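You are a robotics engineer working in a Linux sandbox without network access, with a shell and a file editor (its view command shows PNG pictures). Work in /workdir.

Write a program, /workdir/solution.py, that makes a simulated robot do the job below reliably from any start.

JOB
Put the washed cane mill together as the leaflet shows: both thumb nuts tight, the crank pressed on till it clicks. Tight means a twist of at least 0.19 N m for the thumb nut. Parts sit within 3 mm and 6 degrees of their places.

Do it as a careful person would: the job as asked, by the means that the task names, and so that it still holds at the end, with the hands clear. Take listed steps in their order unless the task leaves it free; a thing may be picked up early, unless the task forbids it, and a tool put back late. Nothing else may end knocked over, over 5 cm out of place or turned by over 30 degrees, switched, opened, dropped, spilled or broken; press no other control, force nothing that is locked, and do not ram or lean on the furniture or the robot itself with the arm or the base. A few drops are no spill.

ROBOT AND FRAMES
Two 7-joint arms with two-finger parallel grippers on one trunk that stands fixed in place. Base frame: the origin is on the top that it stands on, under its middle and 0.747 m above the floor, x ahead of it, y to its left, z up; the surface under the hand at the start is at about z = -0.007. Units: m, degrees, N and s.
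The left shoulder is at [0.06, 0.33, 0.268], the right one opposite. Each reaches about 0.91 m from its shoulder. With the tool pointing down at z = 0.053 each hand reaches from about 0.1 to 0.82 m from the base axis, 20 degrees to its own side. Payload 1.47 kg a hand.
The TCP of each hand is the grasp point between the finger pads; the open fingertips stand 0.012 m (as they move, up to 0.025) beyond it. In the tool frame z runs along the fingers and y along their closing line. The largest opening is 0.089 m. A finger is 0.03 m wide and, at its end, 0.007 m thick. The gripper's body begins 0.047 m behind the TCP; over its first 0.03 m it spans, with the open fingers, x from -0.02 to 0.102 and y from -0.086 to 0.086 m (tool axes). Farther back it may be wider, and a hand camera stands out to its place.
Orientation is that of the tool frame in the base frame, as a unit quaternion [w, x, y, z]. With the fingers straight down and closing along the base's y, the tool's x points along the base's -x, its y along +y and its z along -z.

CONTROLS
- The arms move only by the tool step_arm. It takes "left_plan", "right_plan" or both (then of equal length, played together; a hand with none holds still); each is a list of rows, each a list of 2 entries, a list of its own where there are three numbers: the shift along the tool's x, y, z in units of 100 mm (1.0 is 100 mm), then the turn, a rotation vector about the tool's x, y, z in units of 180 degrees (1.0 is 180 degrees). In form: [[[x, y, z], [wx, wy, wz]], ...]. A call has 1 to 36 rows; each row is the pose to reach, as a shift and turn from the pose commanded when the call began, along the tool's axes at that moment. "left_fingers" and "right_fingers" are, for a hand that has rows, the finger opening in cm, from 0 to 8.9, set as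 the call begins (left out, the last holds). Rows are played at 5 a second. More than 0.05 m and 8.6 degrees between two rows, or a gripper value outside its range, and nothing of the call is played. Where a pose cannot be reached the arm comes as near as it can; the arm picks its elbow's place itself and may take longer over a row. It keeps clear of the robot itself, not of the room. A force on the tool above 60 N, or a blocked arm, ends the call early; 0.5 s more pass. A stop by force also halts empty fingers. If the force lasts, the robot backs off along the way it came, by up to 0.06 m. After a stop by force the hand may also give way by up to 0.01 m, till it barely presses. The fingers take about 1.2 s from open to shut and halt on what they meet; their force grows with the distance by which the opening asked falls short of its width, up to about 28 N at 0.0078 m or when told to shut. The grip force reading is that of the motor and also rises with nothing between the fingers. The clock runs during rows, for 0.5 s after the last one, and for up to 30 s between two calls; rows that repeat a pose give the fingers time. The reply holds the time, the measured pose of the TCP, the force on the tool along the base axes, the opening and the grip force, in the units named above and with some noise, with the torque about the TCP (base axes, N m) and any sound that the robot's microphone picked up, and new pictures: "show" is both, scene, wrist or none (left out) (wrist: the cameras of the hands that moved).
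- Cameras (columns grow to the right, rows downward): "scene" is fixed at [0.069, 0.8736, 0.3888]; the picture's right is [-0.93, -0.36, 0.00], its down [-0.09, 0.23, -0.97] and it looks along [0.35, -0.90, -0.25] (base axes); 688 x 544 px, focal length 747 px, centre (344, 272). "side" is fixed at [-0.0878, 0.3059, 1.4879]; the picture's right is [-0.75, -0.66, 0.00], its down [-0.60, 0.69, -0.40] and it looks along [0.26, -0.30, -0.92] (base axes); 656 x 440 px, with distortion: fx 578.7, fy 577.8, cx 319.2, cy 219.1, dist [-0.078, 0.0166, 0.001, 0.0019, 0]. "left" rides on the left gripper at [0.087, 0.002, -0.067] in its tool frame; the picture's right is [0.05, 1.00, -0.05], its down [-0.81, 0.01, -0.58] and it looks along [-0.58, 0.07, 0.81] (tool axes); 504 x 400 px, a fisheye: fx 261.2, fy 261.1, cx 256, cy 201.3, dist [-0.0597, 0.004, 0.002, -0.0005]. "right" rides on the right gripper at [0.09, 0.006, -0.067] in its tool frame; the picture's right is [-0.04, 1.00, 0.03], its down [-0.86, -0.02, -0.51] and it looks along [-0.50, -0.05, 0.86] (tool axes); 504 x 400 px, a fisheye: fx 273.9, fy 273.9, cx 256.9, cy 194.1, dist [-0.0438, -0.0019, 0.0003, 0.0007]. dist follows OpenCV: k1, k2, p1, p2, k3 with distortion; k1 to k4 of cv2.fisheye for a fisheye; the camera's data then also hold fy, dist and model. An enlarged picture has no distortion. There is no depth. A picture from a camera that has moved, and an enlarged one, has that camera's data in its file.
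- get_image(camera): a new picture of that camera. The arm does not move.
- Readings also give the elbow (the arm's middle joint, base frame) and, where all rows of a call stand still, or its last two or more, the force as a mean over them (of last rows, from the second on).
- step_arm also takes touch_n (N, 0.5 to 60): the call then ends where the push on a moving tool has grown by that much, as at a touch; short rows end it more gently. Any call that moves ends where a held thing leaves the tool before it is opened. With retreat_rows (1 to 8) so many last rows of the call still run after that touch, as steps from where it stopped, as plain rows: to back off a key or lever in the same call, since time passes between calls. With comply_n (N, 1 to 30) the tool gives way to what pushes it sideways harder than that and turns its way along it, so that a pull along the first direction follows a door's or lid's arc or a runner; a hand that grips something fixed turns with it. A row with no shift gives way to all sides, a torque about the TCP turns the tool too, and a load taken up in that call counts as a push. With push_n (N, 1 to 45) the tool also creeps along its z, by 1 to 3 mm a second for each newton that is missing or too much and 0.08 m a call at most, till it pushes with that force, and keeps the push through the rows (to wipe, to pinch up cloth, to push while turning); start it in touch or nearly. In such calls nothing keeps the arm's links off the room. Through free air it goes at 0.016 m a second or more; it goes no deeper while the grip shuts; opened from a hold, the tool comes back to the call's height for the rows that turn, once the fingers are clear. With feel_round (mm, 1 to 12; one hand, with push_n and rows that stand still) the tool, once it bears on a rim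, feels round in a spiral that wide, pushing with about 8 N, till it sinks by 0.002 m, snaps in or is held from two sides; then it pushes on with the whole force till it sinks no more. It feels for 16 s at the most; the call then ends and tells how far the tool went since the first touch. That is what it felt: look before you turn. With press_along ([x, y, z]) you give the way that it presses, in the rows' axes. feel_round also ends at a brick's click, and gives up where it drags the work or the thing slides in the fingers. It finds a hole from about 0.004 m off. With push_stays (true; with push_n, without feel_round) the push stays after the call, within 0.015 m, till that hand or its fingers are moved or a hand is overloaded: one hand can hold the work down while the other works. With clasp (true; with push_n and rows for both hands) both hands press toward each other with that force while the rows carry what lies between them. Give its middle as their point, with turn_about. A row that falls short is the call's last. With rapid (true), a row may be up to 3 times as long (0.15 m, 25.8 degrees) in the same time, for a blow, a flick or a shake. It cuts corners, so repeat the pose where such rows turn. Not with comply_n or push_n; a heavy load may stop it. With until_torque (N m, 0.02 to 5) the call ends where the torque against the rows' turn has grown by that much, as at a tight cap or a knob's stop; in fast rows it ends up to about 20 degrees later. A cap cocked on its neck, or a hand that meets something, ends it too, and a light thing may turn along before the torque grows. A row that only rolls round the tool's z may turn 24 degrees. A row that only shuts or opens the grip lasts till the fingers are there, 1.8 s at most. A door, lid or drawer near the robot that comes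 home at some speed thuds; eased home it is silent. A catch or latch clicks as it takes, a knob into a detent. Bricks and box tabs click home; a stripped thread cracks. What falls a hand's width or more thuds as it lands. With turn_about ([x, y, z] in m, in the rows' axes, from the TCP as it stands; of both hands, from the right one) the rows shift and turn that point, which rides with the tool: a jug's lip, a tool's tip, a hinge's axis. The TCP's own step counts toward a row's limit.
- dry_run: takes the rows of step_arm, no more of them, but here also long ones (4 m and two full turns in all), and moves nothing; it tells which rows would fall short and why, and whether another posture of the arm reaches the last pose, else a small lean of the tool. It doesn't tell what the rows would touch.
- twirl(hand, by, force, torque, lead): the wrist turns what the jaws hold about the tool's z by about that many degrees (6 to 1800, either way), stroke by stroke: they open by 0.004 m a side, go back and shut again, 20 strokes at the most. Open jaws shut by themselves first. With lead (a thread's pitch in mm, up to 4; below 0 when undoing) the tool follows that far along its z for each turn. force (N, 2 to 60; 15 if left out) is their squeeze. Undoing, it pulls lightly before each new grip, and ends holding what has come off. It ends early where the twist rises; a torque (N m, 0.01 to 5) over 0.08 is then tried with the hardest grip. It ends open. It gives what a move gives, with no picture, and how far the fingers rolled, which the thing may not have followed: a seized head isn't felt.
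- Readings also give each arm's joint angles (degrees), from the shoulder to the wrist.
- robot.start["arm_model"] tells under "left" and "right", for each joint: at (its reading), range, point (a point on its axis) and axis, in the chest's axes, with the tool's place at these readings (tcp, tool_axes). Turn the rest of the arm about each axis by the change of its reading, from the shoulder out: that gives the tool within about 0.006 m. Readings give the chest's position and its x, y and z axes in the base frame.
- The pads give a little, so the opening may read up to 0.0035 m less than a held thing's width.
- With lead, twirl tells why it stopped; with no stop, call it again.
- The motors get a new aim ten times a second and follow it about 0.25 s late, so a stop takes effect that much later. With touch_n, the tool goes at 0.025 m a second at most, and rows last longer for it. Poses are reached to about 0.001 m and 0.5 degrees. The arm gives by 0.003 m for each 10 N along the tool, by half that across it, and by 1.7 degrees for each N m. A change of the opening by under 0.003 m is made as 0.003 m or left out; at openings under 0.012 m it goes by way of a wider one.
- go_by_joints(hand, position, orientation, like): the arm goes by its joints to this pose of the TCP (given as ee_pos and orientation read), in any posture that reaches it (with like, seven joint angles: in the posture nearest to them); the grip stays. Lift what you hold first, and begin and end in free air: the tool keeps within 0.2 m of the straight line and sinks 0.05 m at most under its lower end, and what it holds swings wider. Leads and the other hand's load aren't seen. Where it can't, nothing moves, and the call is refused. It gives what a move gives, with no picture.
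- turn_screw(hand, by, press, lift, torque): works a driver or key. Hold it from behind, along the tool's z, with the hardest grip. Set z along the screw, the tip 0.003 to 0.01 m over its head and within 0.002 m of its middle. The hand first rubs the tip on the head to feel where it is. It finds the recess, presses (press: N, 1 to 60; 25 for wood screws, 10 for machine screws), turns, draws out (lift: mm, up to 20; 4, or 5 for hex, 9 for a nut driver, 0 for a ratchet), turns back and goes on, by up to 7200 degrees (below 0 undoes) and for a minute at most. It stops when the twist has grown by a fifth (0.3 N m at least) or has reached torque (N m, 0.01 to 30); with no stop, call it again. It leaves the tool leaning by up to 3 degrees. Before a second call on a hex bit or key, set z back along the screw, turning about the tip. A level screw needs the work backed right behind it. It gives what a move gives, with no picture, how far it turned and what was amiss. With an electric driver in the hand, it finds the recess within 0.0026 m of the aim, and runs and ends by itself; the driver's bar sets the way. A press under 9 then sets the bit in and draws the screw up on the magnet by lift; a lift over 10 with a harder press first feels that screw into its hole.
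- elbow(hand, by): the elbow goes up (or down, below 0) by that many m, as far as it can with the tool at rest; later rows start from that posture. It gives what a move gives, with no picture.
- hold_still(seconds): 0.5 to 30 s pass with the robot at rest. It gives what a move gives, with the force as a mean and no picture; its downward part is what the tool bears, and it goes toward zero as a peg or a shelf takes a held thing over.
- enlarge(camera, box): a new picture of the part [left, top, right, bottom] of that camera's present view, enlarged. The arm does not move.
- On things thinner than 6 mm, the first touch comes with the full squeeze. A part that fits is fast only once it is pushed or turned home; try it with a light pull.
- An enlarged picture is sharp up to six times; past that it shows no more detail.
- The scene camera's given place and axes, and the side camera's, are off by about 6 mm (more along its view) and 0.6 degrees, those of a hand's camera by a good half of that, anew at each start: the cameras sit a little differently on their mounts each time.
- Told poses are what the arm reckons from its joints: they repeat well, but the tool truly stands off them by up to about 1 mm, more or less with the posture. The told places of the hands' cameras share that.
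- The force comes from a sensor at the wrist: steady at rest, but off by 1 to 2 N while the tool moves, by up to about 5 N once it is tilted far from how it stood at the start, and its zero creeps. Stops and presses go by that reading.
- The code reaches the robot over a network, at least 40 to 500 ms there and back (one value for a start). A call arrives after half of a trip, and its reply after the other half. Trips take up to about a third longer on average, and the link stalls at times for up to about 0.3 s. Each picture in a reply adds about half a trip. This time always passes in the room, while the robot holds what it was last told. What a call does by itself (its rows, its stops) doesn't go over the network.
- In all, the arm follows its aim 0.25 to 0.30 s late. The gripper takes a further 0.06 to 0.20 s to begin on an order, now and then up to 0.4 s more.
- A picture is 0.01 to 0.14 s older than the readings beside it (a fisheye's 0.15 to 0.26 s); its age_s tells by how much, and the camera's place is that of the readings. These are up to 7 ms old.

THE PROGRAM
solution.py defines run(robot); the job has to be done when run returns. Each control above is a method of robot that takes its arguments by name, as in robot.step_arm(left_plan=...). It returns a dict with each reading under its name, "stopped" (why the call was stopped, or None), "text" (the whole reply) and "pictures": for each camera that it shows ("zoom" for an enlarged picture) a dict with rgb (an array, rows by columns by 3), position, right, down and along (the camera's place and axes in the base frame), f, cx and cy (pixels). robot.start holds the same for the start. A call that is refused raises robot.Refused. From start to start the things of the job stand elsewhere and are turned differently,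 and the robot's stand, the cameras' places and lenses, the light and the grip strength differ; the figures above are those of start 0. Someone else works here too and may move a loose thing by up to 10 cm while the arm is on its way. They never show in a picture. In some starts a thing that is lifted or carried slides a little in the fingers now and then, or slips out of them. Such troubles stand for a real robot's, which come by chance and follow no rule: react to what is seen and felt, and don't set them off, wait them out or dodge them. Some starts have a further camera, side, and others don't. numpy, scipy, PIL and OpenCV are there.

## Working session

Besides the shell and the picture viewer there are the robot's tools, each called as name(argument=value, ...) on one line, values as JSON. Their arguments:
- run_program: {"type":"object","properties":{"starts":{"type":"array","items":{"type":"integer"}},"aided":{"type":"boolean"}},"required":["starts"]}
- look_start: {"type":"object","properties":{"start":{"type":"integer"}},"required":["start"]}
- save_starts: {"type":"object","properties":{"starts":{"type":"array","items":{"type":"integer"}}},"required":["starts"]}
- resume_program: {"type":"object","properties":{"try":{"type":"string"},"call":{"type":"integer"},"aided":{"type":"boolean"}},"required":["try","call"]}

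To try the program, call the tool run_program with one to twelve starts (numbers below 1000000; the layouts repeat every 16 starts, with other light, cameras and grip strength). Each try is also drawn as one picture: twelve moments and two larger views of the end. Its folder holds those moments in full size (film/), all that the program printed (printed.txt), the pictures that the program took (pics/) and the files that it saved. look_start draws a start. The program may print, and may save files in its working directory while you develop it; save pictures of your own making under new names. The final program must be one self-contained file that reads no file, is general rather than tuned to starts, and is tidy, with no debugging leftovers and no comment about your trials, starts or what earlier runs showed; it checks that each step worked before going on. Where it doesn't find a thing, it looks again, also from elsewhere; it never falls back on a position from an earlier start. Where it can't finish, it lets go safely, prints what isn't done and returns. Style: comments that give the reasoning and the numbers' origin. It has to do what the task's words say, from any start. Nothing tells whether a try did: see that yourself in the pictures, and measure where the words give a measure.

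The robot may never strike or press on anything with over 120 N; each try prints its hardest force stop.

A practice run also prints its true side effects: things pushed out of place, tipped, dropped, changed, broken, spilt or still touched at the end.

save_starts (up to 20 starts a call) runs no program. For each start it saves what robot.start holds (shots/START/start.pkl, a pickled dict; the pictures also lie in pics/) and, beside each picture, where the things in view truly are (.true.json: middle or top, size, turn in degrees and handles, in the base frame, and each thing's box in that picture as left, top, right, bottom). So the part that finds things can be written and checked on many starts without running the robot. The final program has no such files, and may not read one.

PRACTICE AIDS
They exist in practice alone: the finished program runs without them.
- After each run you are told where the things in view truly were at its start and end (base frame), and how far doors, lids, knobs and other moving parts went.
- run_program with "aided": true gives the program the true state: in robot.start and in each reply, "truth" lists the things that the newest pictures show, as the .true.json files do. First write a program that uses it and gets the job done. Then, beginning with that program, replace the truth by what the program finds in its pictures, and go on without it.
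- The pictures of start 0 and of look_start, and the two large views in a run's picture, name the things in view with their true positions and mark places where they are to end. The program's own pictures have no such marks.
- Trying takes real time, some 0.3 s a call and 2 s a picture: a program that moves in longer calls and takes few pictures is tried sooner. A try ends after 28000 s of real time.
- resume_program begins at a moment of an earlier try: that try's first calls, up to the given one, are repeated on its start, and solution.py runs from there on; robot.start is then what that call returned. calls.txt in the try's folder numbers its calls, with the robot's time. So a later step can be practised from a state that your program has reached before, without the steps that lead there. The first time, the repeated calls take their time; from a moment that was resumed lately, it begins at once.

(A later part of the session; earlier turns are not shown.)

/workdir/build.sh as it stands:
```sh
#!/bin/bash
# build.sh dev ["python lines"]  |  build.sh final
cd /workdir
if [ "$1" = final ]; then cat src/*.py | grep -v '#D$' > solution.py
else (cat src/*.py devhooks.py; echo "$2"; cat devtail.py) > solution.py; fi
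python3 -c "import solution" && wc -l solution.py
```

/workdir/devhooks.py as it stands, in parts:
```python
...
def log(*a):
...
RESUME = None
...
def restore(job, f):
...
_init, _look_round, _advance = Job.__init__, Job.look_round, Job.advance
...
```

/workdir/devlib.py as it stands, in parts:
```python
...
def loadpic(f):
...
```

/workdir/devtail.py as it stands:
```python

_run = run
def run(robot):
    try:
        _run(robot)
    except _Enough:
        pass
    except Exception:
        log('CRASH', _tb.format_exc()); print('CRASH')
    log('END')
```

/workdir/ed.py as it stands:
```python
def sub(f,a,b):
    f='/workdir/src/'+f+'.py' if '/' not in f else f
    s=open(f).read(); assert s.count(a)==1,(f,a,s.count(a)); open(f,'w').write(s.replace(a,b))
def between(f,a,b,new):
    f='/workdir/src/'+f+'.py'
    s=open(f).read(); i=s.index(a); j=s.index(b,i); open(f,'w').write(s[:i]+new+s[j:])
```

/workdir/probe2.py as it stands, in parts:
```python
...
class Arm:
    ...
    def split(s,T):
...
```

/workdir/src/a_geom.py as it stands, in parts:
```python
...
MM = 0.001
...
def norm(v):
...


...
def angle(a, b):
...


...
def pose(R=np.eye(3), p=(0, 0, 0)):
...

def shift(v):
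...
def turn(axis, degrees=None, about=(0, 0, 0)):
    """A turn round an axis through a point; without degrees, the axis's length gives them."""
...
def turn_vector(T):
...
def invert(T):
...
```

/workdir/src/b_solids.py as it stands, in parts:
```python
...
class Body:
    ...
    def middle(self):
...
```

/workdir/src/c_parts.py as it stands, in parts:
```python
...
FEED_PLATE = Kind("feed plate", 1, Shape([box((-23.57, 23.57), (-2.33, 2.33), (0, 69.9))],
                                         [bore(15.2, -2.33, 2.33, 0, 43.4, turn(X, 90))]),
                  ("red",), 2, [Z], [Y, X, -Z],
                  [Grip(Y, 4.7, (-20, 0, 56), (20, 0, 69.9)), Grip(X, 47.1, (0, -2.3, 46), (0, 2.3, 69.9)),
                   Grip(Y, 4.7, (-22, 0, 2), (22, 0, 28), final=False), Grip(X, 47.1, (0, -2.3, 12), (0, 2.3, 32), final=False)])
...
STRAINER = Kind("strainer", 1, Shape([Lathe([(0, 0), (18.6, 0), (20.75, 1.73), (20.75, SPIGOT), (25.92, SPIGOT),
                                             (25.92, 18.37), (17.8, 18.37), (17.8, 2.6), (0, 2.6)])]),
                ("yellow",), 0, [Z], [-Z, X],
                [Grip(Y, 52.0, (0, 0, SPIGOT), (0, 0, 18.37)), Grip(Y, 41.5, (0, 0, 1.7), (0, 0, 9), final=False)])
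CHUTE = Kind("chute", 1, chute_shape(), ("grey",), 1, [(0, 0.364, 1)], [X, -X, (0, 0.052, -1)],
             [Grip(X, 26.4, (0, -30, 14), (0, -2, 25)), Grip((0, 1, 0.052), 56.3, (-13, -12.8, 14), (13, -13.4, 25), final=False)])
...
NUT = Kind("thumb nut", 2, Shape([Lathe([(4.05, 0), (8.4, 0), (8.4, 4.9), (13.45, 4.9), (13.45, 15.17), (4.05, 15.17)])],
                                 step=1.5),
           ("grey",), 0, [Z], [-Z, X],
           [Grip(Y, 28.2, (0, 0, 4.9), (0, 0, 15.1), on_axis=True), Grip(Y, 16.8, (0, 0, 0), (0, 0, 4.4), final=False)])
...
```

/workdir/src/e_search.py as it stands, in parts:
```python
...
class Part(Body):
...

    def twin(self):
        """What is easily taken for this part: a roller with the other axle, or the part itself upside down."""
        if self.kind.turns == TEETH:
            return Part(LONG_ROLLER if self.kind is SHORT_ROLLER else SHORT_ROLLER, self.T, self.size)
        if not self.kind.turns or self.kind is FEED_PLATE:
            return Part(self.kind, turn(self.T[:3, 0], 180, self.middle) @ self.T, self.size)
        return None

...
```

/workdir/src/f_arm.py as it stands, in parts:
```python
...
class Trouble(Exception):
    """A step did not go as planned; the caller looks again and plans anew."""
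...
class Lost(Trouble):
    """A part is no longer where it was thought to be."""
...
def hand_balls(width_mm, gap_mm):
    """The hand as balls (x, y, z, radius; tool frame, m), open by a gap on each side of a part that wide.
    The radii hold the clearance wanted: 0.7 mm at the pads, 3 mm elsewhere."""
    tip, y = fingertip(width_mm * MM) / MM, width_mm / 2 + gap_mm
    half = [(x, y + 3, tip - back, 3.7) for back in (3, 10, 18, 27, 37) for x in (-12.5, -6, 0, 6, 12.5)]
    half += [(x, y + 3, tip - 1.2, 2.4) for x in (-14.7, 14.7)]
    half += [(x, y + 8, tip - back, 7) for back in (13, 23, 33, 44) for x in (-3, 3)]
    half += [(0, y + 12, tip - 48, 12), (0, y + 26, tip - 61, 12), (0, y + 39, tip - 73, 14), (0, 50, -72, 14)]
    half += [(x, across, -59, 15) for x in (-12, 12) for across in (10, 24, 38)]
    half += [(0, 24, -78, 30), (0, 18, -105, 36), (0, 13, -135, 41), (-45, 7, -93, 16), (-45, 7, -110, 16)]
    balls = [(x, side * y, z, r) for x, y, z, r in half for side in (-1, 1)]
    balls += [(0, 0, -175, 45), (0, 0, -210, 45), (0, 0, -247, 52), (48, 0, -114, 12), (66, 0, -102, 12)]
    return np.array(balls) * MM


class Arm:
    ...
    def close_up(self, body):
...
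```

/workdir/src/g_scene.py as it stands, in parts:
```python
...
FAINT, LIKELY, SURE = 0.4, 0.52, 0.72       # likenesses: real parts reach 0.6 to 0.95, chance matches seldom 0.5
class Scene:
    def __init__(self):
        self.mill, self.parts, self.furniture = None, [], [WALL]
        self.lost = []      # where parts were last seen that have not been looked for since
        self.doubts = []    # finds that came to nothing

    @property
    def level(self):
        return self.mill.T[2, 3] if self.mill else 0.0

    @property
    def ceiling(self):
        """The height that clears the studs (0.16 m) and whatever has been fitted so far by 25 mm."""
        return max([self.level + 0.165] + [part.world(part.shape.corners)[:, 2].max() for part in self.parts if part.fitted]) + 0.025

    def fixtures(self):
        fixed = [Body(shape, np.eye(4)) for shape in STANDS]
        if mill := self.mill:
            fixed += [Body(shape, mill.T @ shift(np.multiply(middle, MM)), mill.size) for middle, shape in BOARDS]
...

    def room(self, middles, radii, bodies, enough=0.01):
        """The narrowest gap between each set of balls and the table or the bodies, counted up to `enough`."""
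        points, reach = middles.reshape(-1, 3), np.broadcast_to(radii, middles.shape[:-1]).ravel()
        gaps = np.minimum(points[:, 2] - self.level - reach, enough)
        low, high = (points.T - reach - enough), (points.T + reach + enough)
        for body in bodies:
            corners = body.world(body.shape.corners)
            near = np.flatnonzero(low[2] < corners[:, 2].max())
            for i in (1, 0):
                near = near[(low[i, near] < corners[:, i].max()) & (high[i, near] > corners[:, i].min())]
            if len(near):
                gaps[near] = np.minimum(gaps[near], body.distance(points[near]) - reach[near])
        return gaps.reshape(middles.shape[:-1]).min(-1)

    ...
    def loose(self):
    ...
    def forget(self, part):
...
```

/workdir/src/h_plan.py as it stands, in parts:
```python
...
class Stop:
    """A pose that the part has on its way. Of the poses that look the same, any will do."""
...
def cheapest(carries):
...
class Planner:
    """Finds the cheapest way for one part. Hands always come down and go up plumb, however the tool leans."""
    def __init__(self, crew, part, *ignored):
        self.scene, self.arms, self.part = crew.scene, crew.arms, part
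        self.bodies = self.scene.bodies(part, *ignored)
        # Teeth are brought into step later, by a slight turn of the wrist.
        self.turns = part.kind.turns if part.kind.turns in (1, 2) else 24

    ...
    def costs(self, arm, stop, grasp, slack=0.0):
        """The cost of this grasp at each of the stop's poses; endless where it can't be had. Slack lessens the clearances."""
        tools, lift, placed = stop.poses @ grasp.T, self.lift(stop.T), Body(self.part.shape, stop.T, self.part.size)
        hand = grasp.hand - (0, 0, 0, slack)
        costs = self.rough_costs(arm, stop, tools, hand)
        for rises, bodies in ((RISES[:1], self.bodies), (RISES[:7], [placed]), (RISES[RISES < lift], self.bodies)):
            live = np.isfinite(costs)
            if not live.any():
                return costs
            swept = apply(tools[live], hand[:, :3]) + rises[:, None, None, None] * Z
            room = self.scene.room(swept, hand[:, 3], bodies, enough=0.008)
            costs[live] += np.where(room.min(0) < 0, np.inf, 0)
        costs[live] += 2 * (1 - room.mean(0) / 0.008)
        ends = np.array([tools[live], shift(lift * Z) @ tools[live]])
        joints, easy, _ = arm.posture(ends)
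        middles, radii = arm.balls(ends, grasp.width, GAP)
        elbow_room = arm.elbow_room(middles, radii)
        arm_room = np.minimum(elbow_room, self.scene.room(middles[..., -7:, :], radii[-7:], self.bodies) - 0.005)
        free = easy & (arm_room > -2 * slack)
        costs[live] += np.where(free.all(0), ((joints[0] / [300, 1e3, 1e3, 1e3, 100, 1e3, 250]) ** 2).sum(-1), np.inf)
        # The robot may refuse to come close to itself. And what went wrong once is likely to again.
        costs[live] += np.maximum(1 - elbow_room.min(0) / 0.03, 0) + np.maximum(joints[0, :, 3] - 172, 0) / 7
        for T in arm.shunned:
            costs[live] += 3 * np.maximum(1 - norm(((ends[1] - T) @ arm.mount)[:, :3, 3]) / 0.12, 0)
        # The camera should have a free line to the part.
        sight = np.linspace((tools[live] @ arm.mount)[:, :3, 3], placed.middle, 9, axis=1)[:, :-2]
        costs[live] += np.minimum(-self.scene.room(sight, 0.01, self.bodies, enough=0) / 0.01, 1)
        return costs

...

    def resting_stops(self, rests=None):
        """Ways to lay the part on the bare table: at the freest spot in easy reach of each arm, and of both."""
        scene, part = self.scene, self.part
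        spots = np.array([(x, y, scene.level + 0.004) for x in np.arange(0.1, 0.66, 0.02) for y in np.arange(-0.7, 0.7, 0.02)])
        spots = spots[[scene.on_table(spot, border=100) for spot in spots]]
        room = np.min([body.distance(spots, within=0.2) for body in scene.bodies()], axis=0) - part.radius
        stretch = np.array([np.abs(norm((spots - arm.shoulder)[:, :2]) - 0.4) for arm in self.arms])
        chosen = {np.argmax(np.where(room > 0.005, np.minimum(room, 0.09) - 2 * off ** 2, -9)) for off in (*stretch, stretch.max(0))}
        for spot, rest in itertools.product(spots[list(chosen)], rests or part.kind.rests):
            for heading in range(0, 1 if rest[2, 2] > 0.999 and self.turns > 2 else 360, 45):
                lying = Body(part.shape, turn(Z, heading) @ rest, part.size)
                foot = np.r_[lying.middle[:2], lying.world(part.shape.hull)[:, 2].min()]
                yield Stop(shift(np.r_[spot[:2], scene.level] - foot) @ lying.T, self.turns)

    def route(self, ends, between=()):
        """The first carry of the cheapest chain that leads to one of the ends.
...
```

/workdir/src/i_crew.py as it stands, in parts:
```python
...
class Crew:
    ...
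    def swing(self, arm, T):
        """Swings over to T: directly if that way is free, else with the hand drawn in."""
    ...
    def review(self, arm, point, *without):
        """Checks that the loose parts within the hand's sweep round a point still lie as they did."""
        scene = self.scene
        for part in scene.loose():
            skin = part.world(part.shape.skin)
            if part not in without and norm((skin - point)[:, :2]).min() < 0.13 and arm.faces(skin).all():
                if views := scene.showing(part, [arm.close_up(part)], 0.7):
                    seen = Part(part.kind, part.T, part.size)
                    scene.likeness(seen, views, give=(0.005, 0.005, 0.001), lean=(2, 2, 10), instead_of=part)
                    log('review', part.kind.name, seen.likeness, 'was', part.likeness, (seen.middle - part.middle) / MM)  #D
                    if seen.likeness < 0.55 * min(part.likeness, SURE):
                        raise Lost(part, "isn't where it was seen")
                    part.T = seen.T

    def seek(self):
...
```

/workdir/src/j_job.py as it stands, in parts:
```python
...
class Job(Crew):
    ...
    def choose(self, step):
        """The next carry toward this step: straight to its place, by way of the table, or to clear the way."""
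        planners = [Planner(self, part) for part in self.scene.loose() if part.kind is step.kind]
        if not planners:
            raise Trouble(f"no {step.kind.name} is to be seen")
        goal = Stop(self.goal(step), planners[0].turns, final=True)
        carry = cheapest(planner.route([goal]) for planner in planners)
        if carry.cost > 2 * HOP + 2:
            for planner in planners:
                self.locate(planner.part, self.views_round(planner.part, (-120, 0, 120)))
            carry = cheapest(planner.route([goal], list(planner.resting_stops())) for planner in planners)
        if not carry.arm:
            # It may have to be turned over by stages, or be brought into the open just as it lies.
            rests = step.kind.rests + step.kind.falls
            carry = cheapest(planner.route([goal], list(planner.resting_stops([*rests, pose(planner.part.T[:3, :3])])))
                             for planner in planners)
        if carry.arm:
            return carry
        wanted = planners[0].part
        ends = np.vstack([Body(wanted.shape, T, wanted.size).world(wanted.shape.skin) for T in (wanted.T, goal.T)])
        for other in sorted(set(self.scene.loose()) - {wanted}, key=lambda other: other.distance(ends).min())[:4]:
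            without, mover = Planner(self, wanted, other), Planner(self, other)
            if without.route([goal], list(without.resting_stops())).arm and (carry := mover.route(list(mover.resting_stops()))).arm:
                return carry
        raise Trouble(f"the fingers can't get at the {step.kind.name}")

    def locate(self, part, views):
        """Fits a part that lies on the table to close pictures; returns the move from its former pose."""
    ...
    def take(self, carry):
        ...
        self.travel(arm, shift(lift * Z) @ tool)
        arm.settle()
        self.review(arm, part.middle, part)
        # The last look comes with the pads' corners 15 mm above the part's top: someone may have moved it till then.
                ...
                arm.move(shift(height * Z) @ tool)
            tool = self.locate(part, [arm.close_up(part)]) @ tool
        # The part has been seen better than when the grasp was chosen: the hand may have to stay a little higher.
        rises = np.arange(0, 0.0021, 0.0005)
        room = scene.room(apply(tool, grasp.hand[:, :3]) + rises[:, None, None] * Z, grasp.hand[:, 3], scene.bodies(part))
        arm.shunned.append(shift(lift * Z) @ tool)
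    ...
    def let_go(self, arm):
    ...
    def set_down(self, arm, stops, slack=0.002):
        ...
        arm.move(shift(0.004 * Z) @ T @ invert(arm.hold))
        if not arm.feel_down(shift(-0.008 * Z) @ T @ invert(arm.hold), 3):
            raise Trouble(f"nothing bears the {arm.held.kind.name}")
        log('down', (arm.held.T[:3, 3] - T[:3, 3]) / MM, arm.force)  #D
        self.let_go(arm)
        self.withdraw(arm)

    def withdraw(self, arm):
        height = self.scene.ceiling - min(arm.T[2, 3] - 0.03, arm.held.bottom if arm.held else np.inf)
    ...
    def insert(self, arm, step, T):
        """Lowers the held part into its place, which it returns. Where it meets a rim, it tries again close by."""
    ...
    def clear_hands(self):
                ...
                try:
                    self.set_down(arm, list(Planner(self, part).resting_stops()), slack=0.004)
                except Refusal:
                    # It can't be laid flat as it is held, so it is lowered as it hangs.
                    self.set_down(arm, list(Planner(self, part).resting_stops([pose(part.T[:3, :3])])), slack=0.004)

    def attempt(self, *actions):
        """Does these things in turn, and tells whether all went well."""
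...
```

```bash
cd /workdir && export OPENBLAS_NUM_THREADS=1; cat > /tmp/e3.py <<'E'
import sys; sys.path.insert(0,'/workdir')
from ed import *
sub('c_parts',"[(0, 0.364, 1)]","[(0, 0.316, 1)]")
sub('e_search','''a roller with the other axle, or the part itself upside down."""''','''a roller with the other axle, or the part itself the other way round."""
        if self.kind is CHUTE:
            return Part(CHUTE, turn(Z, 180, self.middle) @ self.T, self.size)''')
sub('i_crew',"""                    if seen.likeness < 0.55 * min(part.likeness, SURE):
                        raise Lost(part, "isn't where it was seen")
                    part.T = seen.T
""","""                    # In the hand's shadow a dark part shows only faintly.
                    if seen.likeness < FAINT / 2:
                        raise Lost(part, "isn't where it was seen")
                    if seen.likeness > LIKELY:
                        part.T = seen.T
""")
sub('j_job',"""            tool = self.locate(part, [arm.close_up(part)]) @ tool
""","""            tool = self.locate(part, [arm.close_up(part)]) @ tool
            if norm(turn_vector(tool @ invert(carry.tool))) > 6:
                raise Trouble(f"the {part.kind.name} lies otherwise than it seemed")
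""")
sub('f_arm',"""    half += [(x, across, -59, 15) for x in (-12, 12) for across in (10, 24, 38)]
""","""    half += [(x, across, -59, 15) for x in (-12, 12) for across in (10, 24, 38)]
    half += [(x, across, -52, 10) for x in (-19, 19) for across in (30, 45)]
""")
sub('g_scene','''    def room(self, middles, radii, bodies, enough=0.01):''','''    def room(self, middles, radii, bodies, enough=0.01, table=True):''')
sub('g_scene','''np.minimum(points[:, 2] - self.level - reach, enough)''','''np.minimum(points[:, 2] - (self.level if table else -np.inf) - reach, enough)''')
sub('h_plan',"""        # Teeth are brought""","""        self.tippy = [other for other in self.scene.loose() if other in self.bodies and other.middle[2] > other.bottom + 0.032]
        # Teeth are brought""")
sub('h_plan',"""        ends = np.array([tools[live]""","""        # What stands tall on a small foot falls at the least touch.
        costs[live] += 5 * (1 - self.scene.room(swept, hand[:, 3], self.tippy, enough=0.012, table=False).min(0) / 0.012)
        ends = np.array([tools[live]""")
sub('h_plan','''    def resting_stops(self, rests=None):
        """Ways to lay the part on the bare table: at''','''    def resting_stops(self, rests=None, above=0.0):
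        """Ways to lay the part on the bare table, or just above it: at''')
sub('h_plan',"np.r_[spot[:2], scene.level] - foot","np.r_[spot[:2], scene.level + above] - foot")
E
python3 /tmp/e3.py; cat t_fall.py; cat t_plan.py
```

```text
from ds import *
np.set_printoptions(precision=1,suppress=True,linewidth=200)
import re
def chain(job,step):
    out=[]
    job.locate=lambda *a:None; job.views_round=lambda *a:[]
    for k in range(5):
        try: c=job.choose(step)
        except Trouble as e: return out+['FAIL']
        out.append('%s%.0f/%.0f>%.0f'%(c.arm.side[0],c.grasp.grip.width,angle(c.tool[:3,2],-Z),angle((c.stop.poses@c.grasp.T)[:,:3,2],-Z).min()))
        if c.stop.final:
            T=c.stop.poses[c.planner.costs(c.arm,c.stop,c.grasp).argmin()]@c.grasp.T
            return out+['h%.0f'%bearing(T[:3,0]@job.scene.mill.T[:3,:3])]
        c.planner.part.T=c.stop.T
    return out+['LOOP']
for d,c in (('runs/026_start12',99999),('runs/026_start12',736),('runs/026_start13',99999)): print(d,chain(*loadjob(d,c)))
d='runs/026_start6'
calls={}
for l in open(d+'/log.txt'):
    if '== carry' in l: calls[re.search(r'\| (.*?) \[',l)[1]]=int(re.search(r' c(\d+)',l)[1])
for K in KINDS:
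    for rest in K.rests+K.falls:
        if rest[2,2]>.999: continue
        job,step=loadjob(d,calls[K.name]); sc=job.scene
        p=[p for p in sc.loose() if p.kind is K][0]; sc.parts=[q for q in sc.parts if q.fitted or q is p]
        p.T=shift(sc.mill.world((-60,170,0)))@turn(Z,30)@rest; p.T=shift((sc.level-p.bottom)*Z)@p.T
        t=time.time(); print(K.name,rest[2,:3],*chain(job,step),'%.0fs'%(time.time()-t))
from ds import *
REC=pickle.load(open('rec.pkl','rb'));K={k.name:k for k in KINDS}
def one(n):
    c=Crew(Rob(n));cal=pickle.load(open(SURVEYS[n]+'/cal.pkl','rb'));sc=c.scene;sc.mill=Part(MILL,cal['M'],cal['size'])
    sc.parts=[Part(K[k],T,cal['size']) for k,T in REC[n]];out=[]
    for p in sc.parts: p.T=shift(Z*max(0,sc.level-p.world(p.shape.hull)[:,2].min()))@p.T
    t00=time.process_time()
    for st in leaflet():
        G=sc.mill.T@shift(st.place*sc.mill.size*MM);t0=time.process_time()
        cand=[p for p in sc.parts if p.kind is st.kind and not p.fitted]
        if not cand:
            p=Part(st.kind,G,sc.mill.size);p.fitted=True;sc.parts.append(p);continue
        res=[]
        for p in cand:
            pl=Planner(c,p);res.append((pl.route([Stop(G,pl.turns,True)]),pl))
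        if min(r[0][0] for r in res)>2*HOP+3:
            res=[]
            for p in cand:
                pl=Planner(c,p);res.append((pl.route([Stop(G,pl.turns,True)],list(pl.resting_stops())),pl))
        (cost,leg,*_),pl=min(res,key=lambda r:r[0][0])
        d=''
        if leg:
            gs=grasps_for(st.kind,sc.mill.size)
            for i,(s,a,g) in enumerate(pl.used):
                W=pl.examined[s,a,g]@gs[g].T
                d+=(f" | {'LR'[a]} w{gs[g].grip.width:.0f} c{gs[g].cost:.1f}" if i%2==0 else '')+f" t{angle(W[:3,2],-Z):.0f}"
            d+=f" h{bearing(W[:3,0]@sc.mill.T[:3,:3]):.0f}"
        if len(sys.argv)>1 or cost>9.5 or time.process_time()-t0>8: out.append(f"  {st.name[:22]:22} {cost:.1f} n{len(getattr(pl,'examined',[]))} {time.process_time()-t0:.1f}s{d}")
        pl.part.T=G;pl.part.fitted=True
    print(n,f'{time.process_time()-t00:.0f}s',*out,sep='\n',flush=True)
if __name__=='__main__':
    from multiprocessing import Pool
    Pool(2).map(one,[int(a) for a in sys.argv[1:]] or list(SURVEYS),1)
```

```bash
cd /workdir && export OPENBLAS_NUM_THREADS=1; cat > /tmp/e4.py <<'E'
import sys; sys.path.insert(0,'/workdir')
from ed import *
between('j_job',"        if not carry.arm:\n            # It may have","        if carry.arm:\n            return carry",'''        rests = step.kind.rests + step.kind.falls
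        if not carry.arm:
            # It may have to be turned over by stages, or be brought into the open just as it lies.
            carry = cheapest(planner.route([goal], planner.resting_stops([*rests, planner.part.attitude])) for planner in planners)
        for rest, planner in itertools.product(rests, planners):
            if not carry.arm and rest[2, 2] > planner.part.T[2, 2] + 0.4:
                # In turning a low part over, the pads meet the table before it does. So it is let go 6 mm above it.
                carry = planner.route(planner.resting_stops([rest], above=0.006), planner.resting_stops([planner.part.attitude]))
''')
sub('j_job',"planner.route([goal], list(planner.resting_stops()))","planner.route([goal], planner.resting_stops())")
sub('j_job',"without.route([goal], list(without.resting_stops())).arm and (carry := mover.route(list(mover.resting_stops()))).arm","without.route([goal], without.resting_stops()).arm and (carry := mover.route(mover.resting_stops())).arm")
sub('j_job',"list(Planner(self, part).resting_stops()), slack","Planner(self, part).resting_stops(), slack")
sub('j_job',"list(Planner(self, part).resting_stops([pose(part.T[:3, :3])])), slack","Planner(self, part).resting_stops([part.attitude], above=0.004), slack")
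sub('j_job',"""        self.let_go(arm)
        self.withdraw(arm)

    def withdraw""","""        part = self.let_go(arm)
        part.T = shift((self.scene.level - part.bottom) * Z) @ part.T
        self.withdraw(arm)

    def withdraw""")
sub('j_job',"shift(-0.008 * Z) @ T @ invert(arm.hold), 3)","shift(-0.014 * Z) @ T @ invert(arm.hold), 3)")
sub('e_search',"""    def twin(self):""","""    @property
    def attitude(self):
        return pose(self.T[:3, :3])

    def twin(self):""")
sub('h_plan',"""        for spot, rest in itertools.product(spots""","""        stops = []
        for spot, rest in itertools.product(spots""")
sub('h_plan',"""                yield Stop(shift(np.r_[spot[:2], scene.level + above] - foot) @ lying.T, self.turns)
""","""                stops.append(Stop(shift(np.r_[spot[:2], scene.level + above] - foot) @ lying.T, self.turns))
        return stops
""")
E
python3 /tmp/e4.py; ./build.sh dev; head -4 ds.py; timeout 560 python3 t_fall.py
```

```text
2049 solution.py
# dev: load a run's views. from ds import *  (execs all of src)
from devlib import *
import sys,time
exec(src())
runs/026_start12 ['l47/0>0', 'l47/30>60', 'r47/0>0', 'h-90']
runs/026_start12 ['r47/0>0', 'h-90']
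runs/026_start13 ['l28/20>20', 'r28/25>0', 'h150']
bush [1. 0. 0.] r26/15>5 l26/40>30 l26/0>0 h45 10s
bush [0.9 0.  0.3] l26/10>60 r26/0>0 h150 4s
bush [-0.  0. -1.] l19/30>60 l26/61>30 l26/0>0 h45 6s
long-axle roller [1.  0.  0.1] l11/25>60 l11/0>0 h45 6s
short-axle roller [1.  0.  0.1] l47/10>10 r11/55>30 h105 5s
feed plate [-0.  1.  0.] l47/30>60 r47/0>0 h-90 6s
feed plate [1. 0. 0.] FAIL 37s
feed plate [-0.  0. -1.] l47/45>45 r47/45>45 h-90 22s
cup [-0.  0. -1.] l49/30>60 r49/60>30 h-135 5s
cup [1. 0. 0.] l49/15>15 r49/60>30 h-135 12s
strainer [-0.  0. -1.] l52/30>60 r52/60>30 h-135 2s
strainer [1. 0. 0.] l52/47>45 h-45 3s
chute [-0.   0.3  1. ] l26/18>0 h-90 1s
chute [1. 0. 0.] l56/0>0 l56/45>49 l26/18>0 h-90 12s
chute [-1.  0.  0.] l56/45>49 r26/18>0 h-90 1s
chute [ 0.   0.1 -1. ] l56/30>60 l56/45>49 l26/18>0 h-90 7s
thumb nut [-0.  0. -1.] l28/60>30 l28/61>30 l28/0>0 h30 10s
thumb nut [1. 0. 0.] r28/15>15 l28/60>30 l28/0>0 h30 11s
crank [-0.  1.  0.] r7/2>2 l19/30>60 l24/5>0 h0 5s
crank [-0. -1.  0.] l19/30>60 l24/5>0 h0 1s
crank [-0.1  0.   1. ] l24/5>0 h0 0s
```

```bash
cd /workdir && export OPENBLAS_NUM_THREADS=1; cat devtail.py; cat >> devhooks.py <<'E'
MESS = ()
def _mess(self):
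    sc = self.scene
    for part in [p for K in (NUT, FEED_PLATE, CHUTE, STRAINER) for p in sc.parts if p.kind is K]:
        for rest in ([swing(X, Z), turn(Y, 180)] if part.kind in (NUT, STRAINER) else part.kind.falls[:1]):
            def go():
                pl = Planner(self, part); ends = pl.resting_stops([rest], above=0.008)
                for _ in range(2):
                    c = Planner(self, part).route(ends, pl.resting_stops([part.attitude]))
                    if not c.arm: raise Trouble('mess: no route')
                    log('== mess', part.kind.name, c.cost)
                    self.take(c); self.set_down(c.arm, [c.stop])
                    if c.stop in ends: break
            if part in sc.parts: self.attempt(self.clear_hands, go); self.attempt(self.clear_hands, self.seek)
    for p in [p for p in sc.parts if p.kind in (NUT, FEED_PLATE, CHUTE, STRAINER)]:
        log('messed', p.kind.name, p.middle / MM, angle(p.T[:3, 2], Z)); sc.forget(p)
    sc.doubts = []
def _dlook_round(self):
    restore(self, RESUME) if RESUME else _look_round(self)
    if int(_os.getcwd().split('start')[-1]) in MESS: _mess(self)
Job.look_round = _dlook_round
E
./build.sh dev "MESS=(103,104)"
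```

```text
_run = run
def run(robot):
    try:
        _run(robot)
    except _Enough:
        pass
    except Exception:
        log('CRASH', _tb.format_exc()); print('CRASH')
    log('END')
2070 solution.py
```

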